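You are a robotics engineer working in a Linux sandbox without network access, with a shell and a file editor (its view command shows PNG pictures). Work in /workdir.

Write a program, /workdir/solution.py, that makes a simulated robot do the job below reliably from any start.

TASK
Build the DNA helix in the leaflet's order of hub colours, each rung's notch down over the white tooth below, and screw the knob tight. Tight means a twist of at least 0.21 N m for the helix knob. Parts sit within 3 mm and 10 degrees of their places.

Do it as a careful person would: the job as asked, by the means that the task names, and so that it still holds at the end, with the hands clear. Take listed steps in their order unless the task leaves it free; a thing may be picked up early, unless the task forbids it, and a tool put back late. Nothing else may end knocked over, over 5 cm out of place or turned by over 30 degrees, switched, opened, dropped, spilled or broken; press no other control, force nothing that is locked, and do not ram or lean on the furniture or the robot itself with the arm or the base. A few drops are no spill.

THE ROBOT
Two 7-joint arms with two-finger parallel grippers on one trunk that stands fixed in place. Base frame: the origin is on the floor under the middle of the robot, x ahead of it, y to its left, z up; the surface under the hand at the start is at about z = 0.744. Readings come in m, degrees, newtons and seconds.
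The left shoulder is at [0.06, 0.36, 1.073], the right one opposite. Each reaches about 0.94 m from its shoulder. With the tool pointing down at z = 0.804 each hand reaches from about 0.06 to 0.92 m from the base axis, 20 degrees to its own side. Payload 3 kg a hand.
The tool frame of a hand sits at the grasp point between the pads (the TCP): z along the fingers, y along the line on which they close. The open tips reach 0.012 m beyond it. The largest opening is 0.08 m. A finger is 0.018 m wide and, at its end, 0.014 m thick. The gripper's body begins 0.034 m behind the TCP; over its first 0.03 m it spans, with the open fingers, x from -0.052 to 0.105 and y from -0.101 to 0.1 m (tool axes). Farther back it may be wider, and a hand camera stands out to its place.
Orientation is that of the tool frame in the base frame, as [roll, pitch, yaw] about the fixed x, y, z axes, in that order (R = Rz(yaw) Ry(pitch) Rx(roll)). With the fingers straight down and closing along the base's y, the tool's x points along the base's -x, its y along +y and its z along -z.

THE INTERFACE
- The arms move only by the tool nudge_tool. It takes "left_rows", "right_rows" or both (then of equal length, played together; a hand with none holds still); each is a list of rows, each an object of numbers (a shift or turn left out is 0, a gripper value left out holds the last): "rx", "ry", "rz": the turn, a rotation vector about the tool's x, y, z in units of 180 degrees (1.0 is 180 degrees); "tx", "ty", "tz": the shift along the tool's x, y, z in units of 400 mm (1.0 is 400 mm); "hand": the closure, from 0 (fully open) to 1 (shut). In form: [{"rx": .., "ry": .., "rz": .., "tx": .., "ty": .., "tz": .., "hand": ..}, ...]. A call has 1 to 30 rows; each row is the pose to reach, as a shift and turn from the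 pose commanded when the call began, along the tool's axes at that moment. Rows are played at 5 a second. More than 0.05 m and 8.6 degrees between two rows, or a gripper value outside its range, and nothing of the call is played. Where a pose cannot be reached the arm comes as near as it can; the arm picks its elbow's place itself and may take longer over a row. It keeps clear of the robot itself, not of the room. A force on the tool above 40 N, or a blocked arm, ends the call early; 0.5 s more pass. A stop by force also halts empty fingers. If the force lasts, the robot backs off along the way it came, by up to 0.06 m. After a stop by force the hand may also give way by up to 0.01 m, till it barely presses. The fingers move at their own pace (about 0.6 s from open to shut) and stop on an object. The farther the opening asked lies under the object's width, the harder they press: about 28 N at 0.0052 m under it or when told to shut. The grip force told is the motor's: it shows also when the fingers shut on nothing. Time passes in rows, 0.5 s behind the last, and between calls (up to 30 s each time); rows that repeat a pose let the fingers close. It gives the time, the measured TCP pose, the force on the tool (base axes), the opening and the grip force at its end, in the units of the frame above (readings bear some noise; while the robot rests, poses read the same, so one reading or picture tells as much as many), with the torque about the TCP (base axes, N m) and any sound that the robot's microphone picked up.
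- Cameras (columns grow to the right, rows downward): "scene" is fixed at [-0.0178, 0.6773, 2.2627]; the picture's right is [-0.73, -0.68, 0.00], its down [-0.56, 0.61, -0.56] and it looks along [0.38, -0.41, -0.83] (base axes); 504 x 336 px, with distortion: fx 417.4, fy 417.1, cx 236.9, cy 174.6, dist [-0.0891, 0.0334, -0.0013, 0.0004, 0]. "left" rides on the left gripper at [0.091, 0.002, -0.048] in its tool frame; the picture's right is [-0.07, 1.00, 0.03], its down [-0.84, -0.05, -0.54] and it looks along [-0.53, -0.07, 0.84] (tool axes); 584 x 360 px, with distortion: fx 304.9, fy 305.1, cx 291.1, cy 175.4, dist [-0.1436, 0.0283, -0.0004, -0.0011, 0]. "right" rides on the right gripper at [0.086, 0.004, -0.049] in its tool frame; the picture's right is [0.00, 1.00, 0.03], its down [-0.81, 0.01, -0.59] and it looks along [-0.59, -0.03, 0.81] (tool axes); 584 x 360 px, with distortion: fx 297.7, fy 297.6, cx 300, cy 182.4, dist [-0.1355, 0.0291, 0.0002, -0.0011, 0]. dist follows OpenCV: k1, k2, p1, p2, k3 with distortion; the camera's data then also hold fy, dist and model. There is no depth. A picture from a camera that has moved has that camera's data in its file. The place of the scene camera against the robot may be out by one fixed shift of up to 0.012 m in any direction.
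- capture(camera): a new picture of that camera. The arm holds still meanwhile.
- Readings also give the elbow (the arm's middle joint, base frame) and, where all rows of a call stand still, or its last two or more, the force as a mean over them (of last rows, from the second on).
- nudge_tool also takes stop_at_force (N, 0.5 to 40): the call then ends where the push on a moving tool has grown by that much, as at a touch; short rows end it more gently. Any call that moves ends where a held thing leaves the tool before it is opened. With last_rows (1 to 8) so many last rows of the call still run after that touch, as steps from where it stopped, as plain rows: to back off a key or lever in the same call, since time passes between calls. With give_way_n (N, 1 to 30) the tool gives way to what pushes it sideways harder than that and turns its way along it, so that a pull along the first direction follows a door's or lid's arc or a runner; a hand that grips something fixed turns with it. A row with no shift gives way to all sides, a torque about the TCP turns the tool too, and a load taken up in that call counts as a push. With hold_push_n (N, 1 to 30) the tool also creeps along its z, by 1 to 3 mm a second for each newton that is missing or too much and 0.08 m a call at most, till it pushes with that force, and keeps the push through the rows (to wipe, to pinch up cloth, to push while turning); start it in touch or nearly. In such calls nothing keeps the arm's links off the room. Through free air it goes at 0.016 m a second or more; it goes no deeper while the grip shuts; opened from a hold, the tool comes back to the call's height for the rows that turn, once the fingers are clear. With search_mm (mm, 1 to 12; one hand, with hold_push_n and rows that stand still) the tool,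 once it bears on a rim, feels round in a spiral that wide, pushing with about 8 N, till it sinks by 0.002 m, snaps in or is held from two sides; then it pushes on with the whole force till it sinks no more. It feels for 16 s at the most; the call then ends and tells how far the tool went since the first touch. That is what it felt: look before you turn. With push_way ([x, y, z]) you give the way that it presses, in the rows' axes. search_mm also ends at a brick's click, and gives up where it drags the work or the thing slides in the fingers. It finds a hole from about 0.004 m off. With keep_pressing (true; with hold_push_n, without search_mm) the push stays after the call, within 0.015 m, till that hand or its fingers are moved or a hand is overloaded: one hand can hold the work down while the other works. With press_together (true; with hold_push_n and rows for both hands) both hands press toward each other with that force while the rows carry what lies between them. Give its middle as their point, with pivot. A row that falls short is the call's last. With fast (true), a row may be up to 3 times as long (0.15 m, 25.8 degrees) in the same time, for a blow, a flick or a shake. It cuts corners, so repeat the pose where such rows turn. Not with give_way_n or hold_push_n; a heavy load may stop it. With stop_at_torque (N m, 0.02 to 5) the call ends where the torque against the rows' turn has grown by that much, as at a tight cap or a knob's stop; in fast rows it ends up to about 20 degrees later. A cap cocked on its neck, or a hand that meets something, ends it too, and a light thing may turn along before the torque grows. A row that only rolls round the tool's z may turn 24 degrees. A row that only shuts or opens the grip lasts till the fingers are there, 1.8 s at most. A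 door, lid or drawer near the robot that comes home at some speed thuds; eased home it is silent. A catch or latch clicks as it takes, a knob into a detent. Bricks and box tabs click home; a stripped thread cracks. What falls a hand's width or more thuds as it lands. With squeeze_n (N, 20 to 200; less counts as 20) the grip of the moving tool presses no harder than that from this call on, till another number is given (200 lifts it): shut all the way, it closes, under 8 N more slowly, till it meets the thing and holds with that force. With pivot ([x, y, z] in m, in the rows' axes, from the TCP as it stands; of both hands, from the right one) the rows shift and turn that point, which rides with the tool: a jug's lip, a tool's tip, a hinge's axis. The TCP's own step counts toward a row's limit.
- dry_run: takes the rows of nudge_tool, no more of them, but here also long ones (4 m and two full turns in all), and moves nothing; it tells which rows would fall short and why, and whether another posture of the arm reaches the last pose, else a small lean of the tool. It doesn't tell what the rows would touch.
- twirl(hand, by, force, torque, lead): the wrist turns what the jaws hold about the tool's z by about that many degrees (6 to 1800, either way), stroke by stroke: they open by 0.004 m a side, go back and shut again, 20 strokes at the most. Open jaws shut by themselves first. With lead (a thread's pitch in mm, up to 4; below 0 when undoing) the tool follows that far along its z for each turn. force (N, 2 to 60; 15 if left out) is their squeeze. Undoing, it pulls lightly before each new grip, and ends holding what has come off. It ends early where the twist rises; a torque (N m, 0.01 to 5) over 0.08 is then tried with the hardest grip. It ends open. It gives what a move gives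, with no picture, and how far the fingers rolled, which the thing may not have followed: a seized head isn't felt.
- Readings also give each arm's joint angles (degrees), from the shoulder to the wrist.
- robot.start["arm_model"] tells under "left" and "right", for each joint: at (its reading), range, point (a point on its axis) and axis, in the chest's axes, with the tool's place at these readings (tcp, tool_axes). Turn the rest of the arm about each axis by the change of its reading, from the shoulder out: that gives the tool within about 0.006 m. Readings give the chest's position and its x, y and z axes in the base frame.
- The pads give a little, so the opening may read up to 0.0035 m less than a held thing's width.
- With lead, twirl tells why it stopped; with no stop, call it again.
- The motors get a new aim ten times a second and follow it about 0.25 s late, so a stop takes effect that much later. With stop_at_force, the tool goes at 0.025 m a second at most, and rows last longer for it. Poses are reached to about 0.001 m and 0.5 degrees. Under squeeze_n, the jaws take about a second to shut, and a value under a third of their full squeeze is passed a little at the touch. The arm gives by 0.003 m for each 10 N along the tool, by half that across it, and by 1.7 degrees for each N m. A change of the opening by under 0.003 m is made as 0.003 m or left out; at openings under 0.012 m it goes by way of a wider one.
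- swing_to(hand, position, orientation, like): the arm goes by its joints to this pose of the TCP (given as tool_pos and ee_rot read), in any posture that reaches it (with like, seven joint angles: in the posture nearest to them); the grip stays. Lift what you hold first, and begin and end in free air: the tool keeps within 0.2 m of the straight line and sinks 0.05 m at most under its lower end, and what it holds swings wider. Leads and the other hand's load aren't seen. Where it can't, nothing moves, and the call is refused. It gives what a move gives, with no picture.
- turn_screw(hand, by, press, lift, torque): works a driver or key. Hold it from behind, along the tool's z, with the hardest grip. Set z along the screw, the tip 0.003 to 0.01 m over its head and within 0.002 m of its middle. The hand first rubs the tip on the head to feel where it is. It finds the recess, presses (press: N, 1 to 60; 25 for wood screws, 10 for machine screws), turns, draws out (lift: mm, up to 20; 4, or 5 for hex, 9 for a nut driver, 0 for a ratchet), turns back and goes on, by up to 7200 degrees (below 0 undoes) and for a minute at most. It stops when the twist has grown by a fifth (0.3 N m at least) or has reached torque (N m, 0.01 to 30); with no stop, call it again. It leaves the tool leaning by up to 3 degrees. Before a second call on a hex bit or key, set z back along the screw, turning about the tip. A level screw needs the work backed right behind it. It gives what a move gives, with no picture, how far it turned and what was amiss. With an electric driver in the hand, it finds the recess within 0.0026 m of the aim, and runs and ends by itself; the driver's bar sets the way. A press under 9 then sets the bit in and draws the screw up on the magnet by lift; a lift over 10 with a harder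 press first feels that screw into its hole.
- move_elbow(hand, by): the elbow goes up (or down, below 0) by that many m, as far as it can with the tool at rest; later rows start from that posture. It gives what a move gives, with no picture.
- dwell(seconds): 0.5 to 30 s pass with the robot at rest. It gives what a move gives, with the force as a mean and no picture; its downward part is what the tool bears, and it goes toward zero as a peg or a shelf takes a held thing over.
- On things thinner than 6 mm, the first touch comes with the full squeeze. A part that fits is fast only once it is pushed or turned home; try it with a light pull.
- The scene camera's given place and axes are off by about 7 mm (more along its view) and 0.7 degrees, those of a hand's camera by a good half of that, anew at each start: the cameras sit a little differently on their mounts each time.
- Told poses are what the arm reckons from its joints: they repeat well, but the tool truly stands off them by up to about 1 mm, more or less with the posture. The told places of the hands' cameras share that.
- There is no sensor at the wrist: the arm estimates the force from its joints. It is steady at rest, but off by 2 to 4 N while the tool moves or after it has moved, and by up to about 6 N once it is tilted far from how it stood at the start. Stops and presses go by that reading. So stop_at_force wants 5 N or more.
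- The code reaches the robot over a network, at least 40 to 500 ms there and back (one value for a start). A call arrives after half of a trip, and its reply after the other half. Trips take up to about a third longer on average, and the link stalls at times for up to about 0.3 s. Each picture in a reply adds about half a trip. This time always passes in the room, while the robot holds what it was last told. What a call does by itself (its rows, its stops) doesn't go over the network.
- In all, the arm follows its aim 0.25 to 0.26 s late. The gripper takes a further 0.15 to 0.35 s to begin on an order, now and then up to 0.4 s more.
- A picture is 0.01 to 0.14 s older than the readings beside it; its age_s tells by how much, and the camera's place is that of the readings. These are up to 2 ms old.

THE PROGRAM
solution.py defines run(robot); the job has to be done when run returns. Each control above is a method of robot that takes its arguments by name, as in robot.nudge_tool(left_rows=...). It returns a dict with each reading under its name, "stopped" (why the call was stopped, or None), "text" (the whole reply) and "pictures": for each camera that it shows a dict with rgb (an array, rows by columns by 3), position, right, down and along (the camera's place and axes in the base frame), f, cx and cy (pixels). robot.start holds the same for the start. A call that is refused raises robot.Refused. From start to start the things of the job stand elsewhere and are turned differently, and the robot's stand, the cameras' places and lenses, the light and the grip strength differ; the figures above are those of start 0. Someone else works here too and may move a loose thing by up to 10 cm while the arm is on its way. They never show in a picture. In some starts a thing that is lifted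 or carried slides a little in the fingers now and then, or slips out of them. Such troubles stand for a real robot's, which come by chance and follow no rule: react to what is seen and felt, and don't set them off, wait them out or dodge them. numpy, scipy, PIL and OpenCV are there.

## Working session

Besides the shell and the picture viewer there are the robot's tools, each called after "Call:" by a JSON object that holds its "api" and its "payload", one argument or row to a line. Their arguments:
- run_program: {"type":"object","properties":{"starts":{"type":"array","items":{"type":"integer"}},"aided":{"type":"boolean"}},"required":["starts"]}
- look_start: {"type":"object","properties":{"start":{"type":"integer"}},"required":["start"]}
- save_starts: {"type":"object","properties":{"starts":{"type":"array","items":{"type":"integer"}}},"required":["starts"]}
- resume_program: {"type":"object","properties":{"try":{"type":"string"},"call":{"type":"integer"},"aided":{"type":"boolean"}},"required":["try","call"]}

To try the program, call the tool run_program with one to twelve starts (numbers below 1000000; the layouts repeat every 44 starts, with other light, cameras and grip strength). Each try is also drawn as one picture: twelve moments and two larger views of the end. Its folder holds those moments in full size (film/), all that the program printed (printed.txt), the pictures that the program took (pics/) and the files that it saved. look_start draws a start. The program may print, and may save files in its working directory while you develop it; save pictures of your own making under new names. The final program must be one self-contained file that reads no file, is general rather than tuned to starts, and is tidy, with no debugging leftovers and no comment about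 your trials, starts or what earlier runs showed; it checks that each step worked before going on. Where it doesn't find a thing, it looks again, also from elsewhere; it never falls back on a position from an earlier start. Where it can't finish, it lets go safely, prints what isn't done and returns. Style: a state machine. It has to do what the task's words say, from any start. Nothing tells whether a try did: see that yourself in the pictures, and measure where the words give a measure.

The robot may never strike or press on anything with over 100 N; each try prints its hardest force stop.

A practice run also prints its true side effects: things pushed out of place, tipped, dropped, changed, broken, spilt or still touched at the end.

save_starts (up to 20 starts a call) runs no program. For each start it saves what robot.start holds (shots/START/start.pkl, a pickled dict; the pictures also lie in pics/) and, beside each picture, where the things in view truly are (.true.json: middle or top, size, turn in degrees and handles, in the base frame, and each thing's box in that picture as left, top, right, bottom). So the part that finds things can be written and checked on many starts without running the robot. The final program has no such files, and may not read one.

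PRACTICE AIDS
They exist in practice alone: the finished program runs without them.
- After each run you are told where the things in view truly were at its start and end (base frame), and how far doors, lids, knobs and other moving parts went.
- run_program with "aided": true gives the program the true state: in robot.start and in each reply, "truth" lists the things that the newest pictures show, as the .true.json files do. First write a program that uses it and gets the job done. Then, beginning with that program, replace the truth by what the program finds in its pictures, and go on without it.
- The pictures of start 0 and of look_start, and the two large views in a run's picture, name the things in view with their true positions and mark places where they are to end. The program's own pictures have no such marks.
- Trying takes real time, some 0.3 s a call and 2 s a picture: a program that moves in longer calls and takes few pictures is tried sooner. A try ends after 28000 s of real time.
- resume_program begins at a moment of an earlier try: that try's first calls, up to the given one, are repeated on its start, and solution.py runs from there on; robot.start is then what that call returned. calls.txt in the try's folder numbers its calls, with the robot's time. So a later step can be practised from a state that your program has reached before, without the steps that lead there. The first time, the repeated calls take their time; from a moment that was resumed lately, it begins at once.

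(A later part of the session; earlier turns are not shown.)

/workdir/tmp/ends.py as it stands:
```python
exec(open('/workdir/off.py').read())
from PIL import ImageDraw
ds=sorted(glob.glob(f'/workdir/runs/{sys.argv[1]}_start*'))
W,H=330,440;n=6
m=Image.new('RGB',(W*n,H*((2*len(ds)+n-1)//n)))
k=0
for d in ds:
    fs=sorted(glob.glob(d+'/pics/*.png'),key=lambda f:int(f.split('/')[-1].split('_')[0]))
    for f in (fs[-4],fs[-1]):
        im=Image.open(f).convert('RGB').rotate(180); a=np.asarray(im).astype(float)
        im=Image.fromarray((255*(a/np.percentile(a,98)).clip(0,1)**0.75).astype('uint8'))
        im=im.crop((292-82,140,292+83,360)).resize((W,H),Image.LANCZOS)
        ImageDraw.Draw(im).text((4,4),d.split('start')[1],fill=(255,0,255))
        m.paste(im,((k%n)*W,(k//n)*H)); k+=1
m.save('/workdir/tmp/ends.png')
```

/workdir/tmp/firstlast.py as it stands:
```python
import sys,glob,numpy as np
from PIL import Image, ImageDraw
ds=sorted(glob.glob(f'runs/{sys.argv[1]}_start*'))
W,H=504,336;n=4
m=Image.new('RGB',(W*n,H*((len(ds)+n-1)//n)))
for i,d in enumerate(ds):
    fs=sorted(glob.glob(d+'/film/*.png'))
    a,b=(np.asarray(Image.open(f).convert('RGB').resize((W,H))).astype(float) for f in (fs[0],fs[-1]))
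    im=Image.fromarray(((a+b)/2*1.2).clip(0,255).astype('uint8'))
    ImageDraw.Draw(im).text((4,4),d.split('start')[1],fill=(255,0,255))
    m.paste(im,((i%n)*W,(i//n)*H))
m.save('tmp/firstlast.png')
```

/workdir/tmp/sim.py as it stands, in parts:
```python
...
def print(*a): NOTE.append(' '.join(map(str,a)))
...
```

```bash
cd /workdir; cp tmp/solution_v17.py solution.py; python3 -m py_compile solution.py && python3 -c "import solution; print(solution.CARRY, solution.run)"; diff runs/062_start9001/solution.py solution.py | grep -c '^>' ; diff runs/062_start9001/solution.py solution.py | head -5; diff tmp/solution_v16.py solution.py; tail -n 4 solution.py; grep -n -i "practice\|OutOfTime\|import time" solution.py; python3 tmp/firstlast.py 062; python3 tmp/ends.py 062; grep -n "save" tmp/ends.py
```

```text
0.095 <function run at 0x7f5ecb879bc0>
0
2487,2510d2486
< 
< 
< # practice only: ends a try after 51 minutes of real time
< import time
1392c1392
< ABOVE, CARRY = 0.05, 0.075
---
> ABOVE, CARRY = 0.05, 0.095


def run(robot):
    Job(robot).run()
15:m.save('/workdir/tmp/ends.png')
```

View /workdir/tmp/firstlast.png

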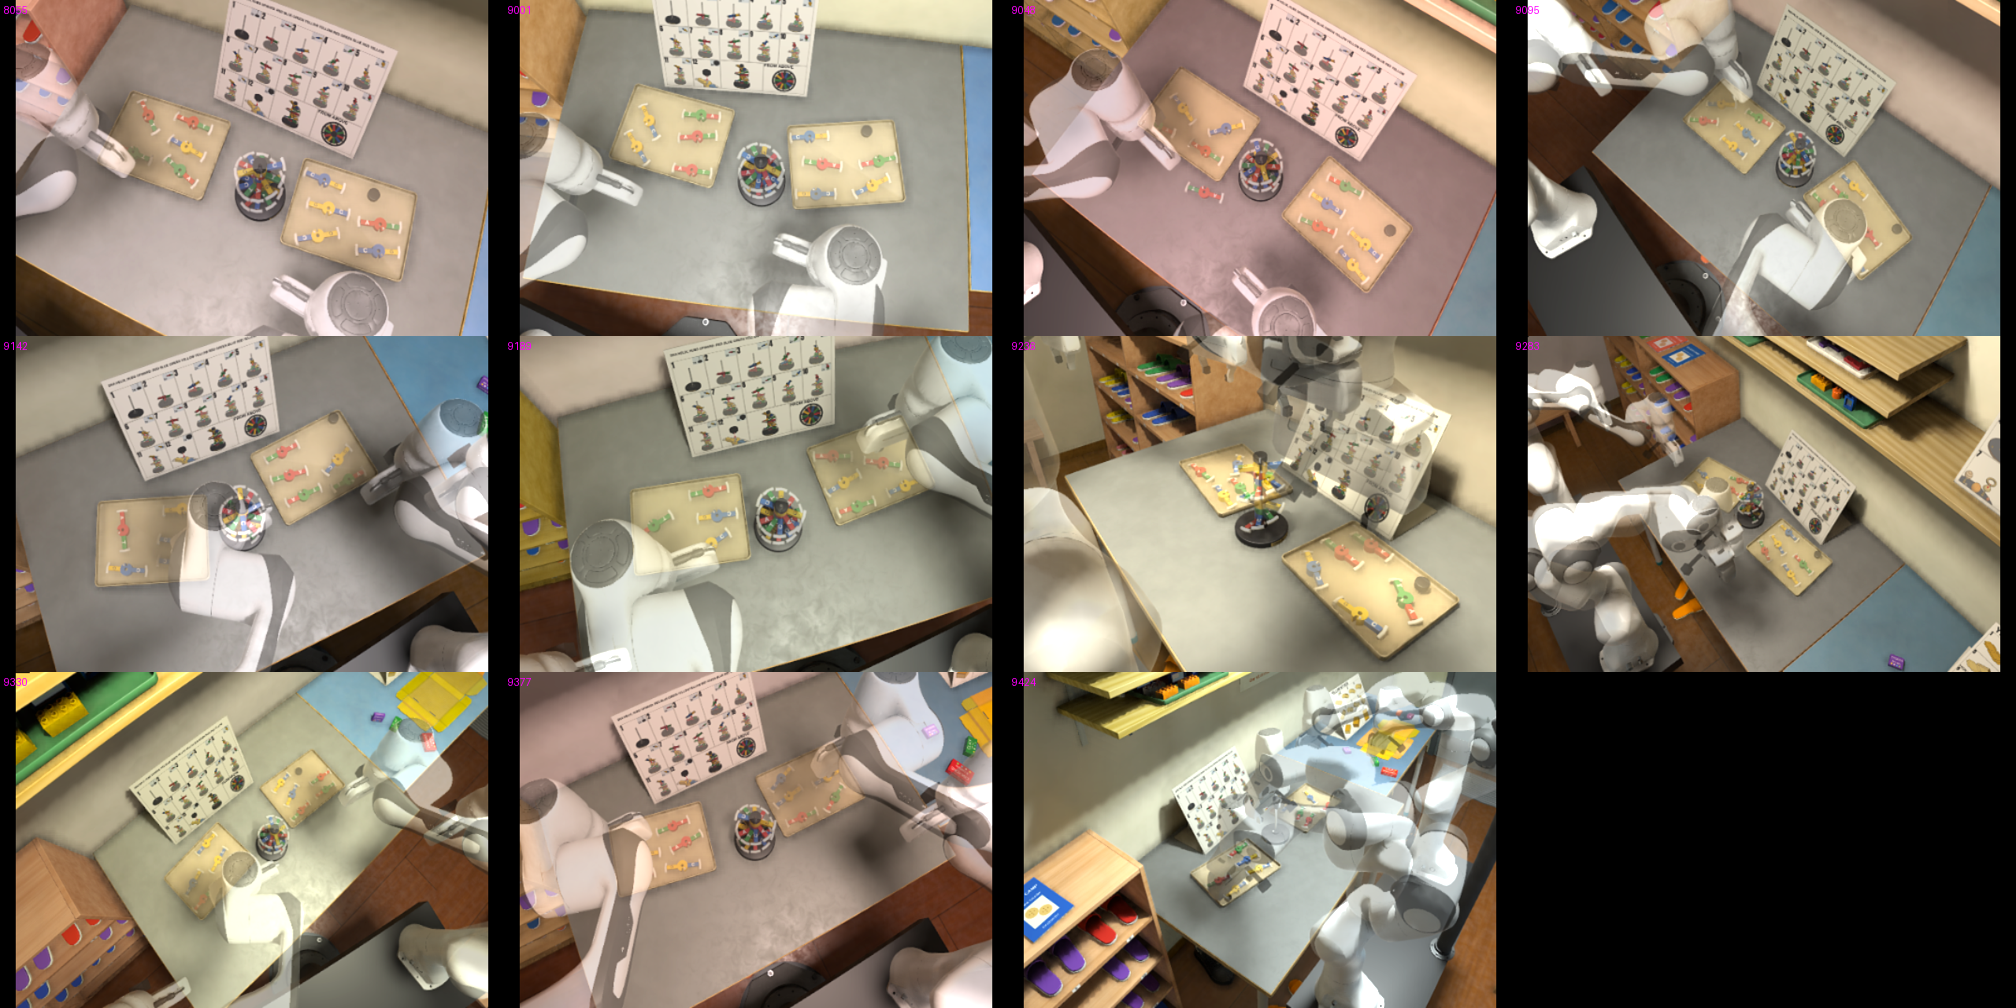

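View /workdir/tmp/ends.png

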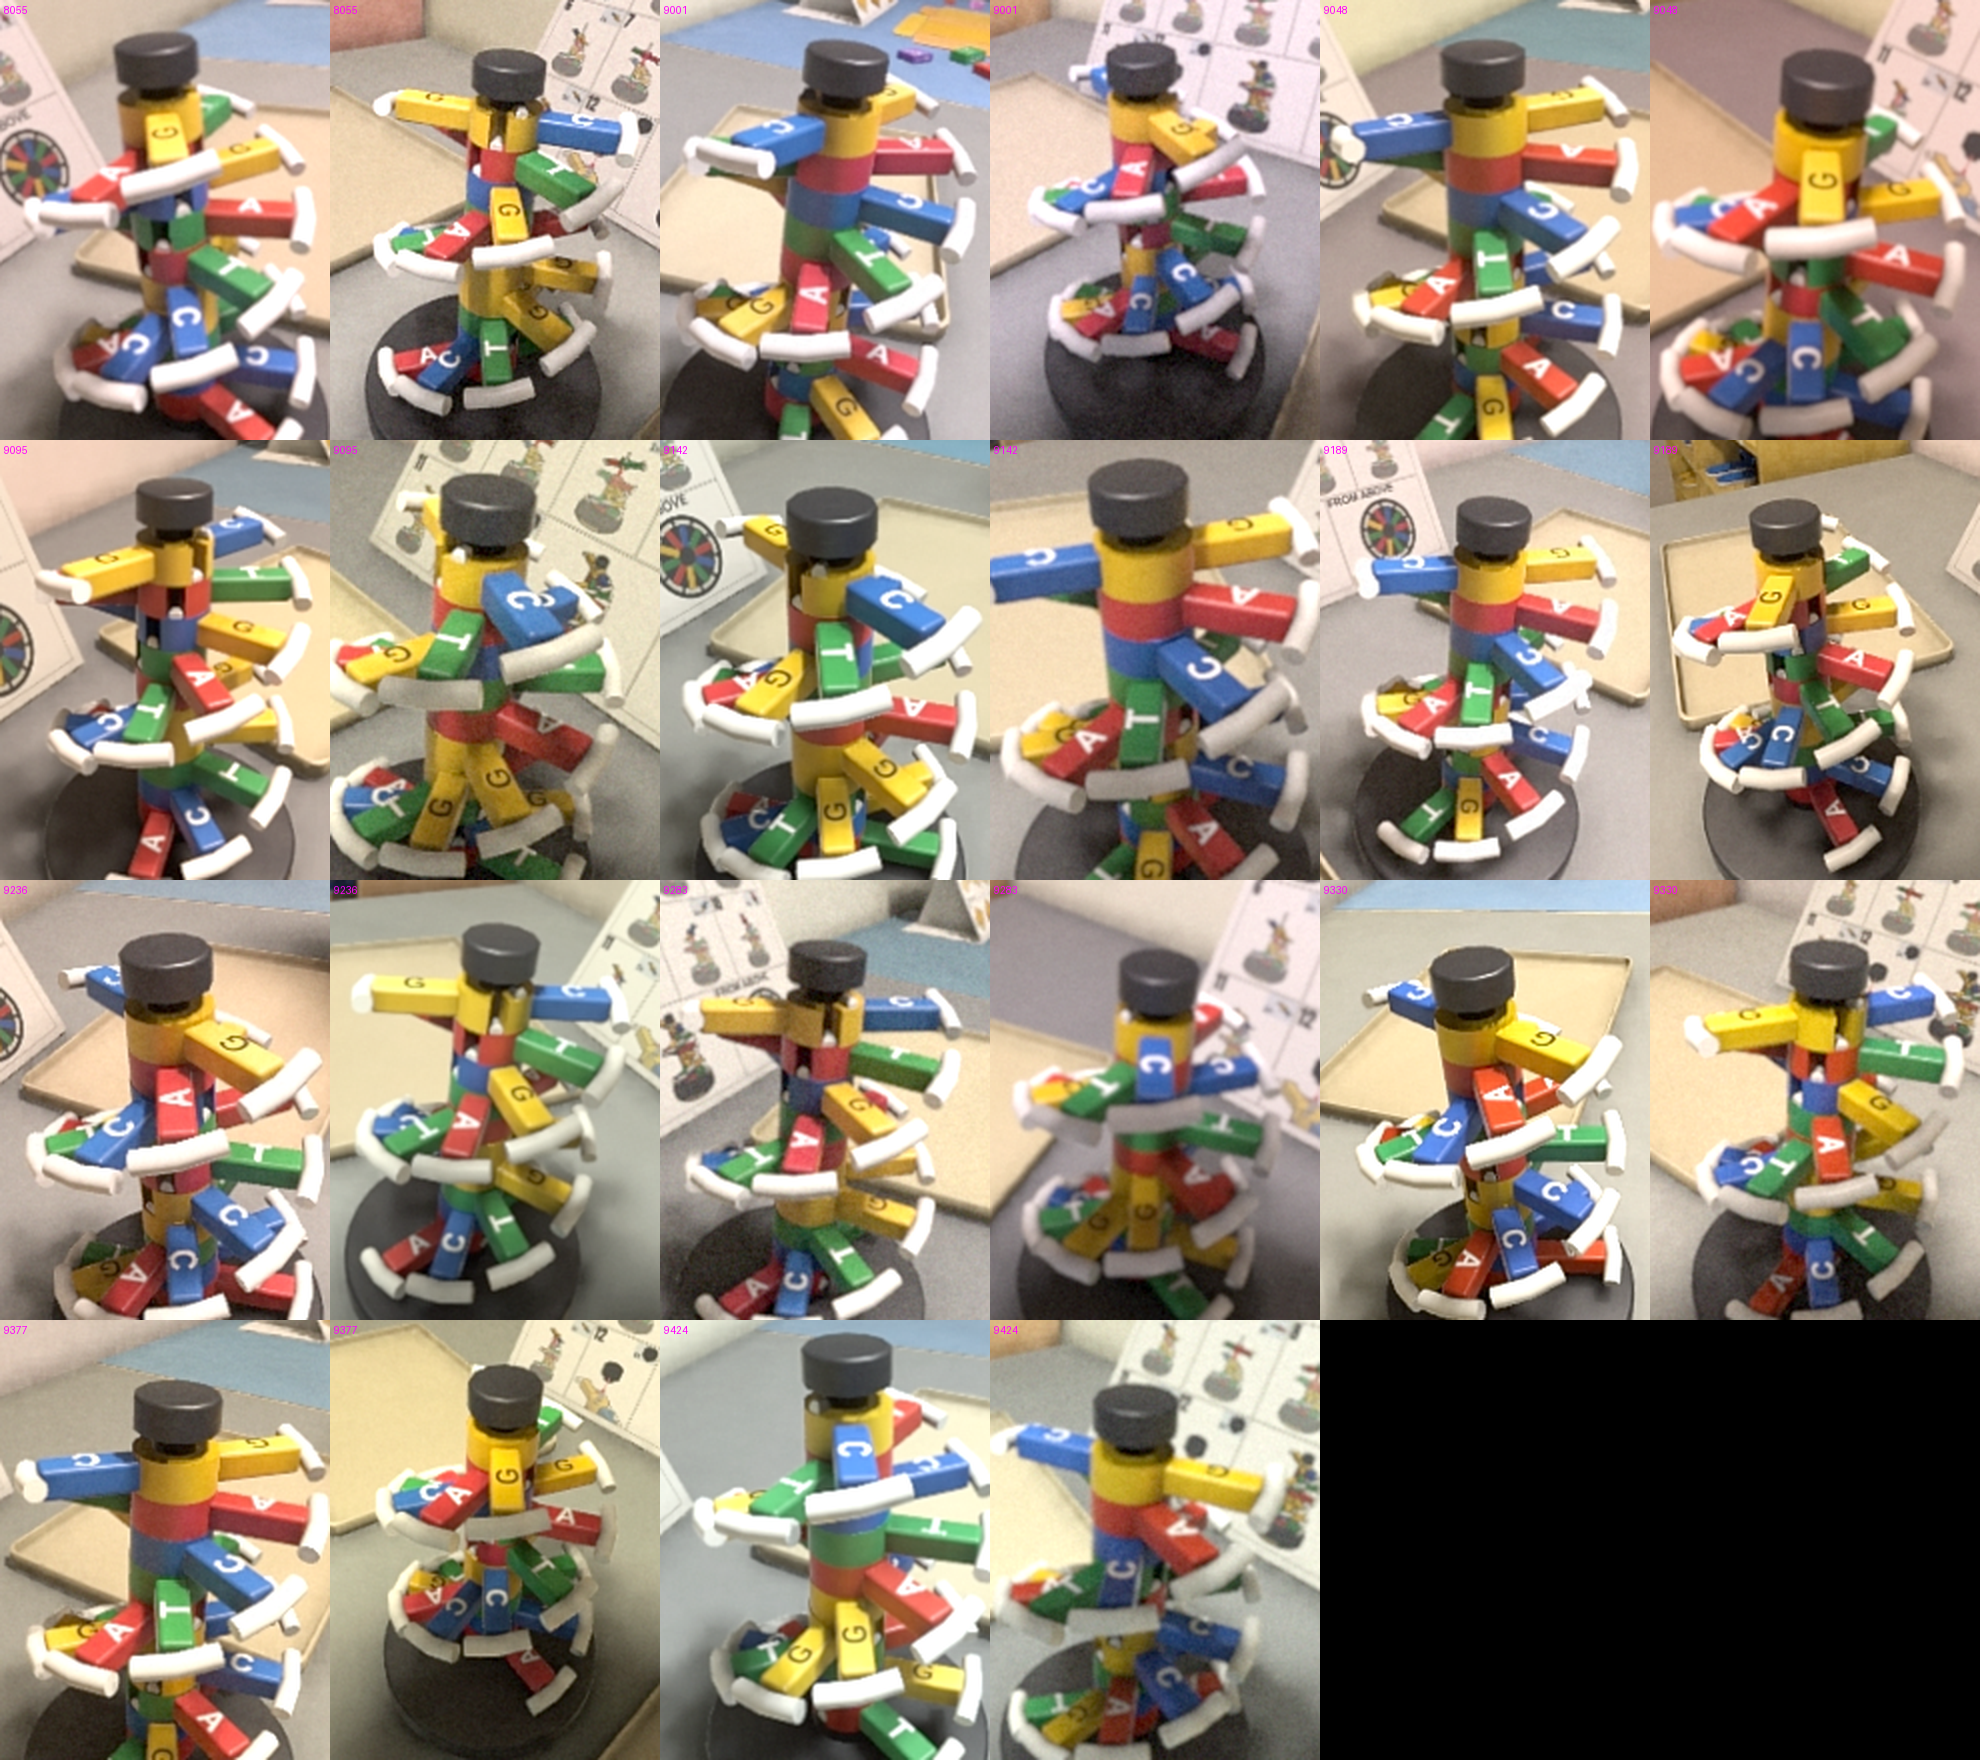

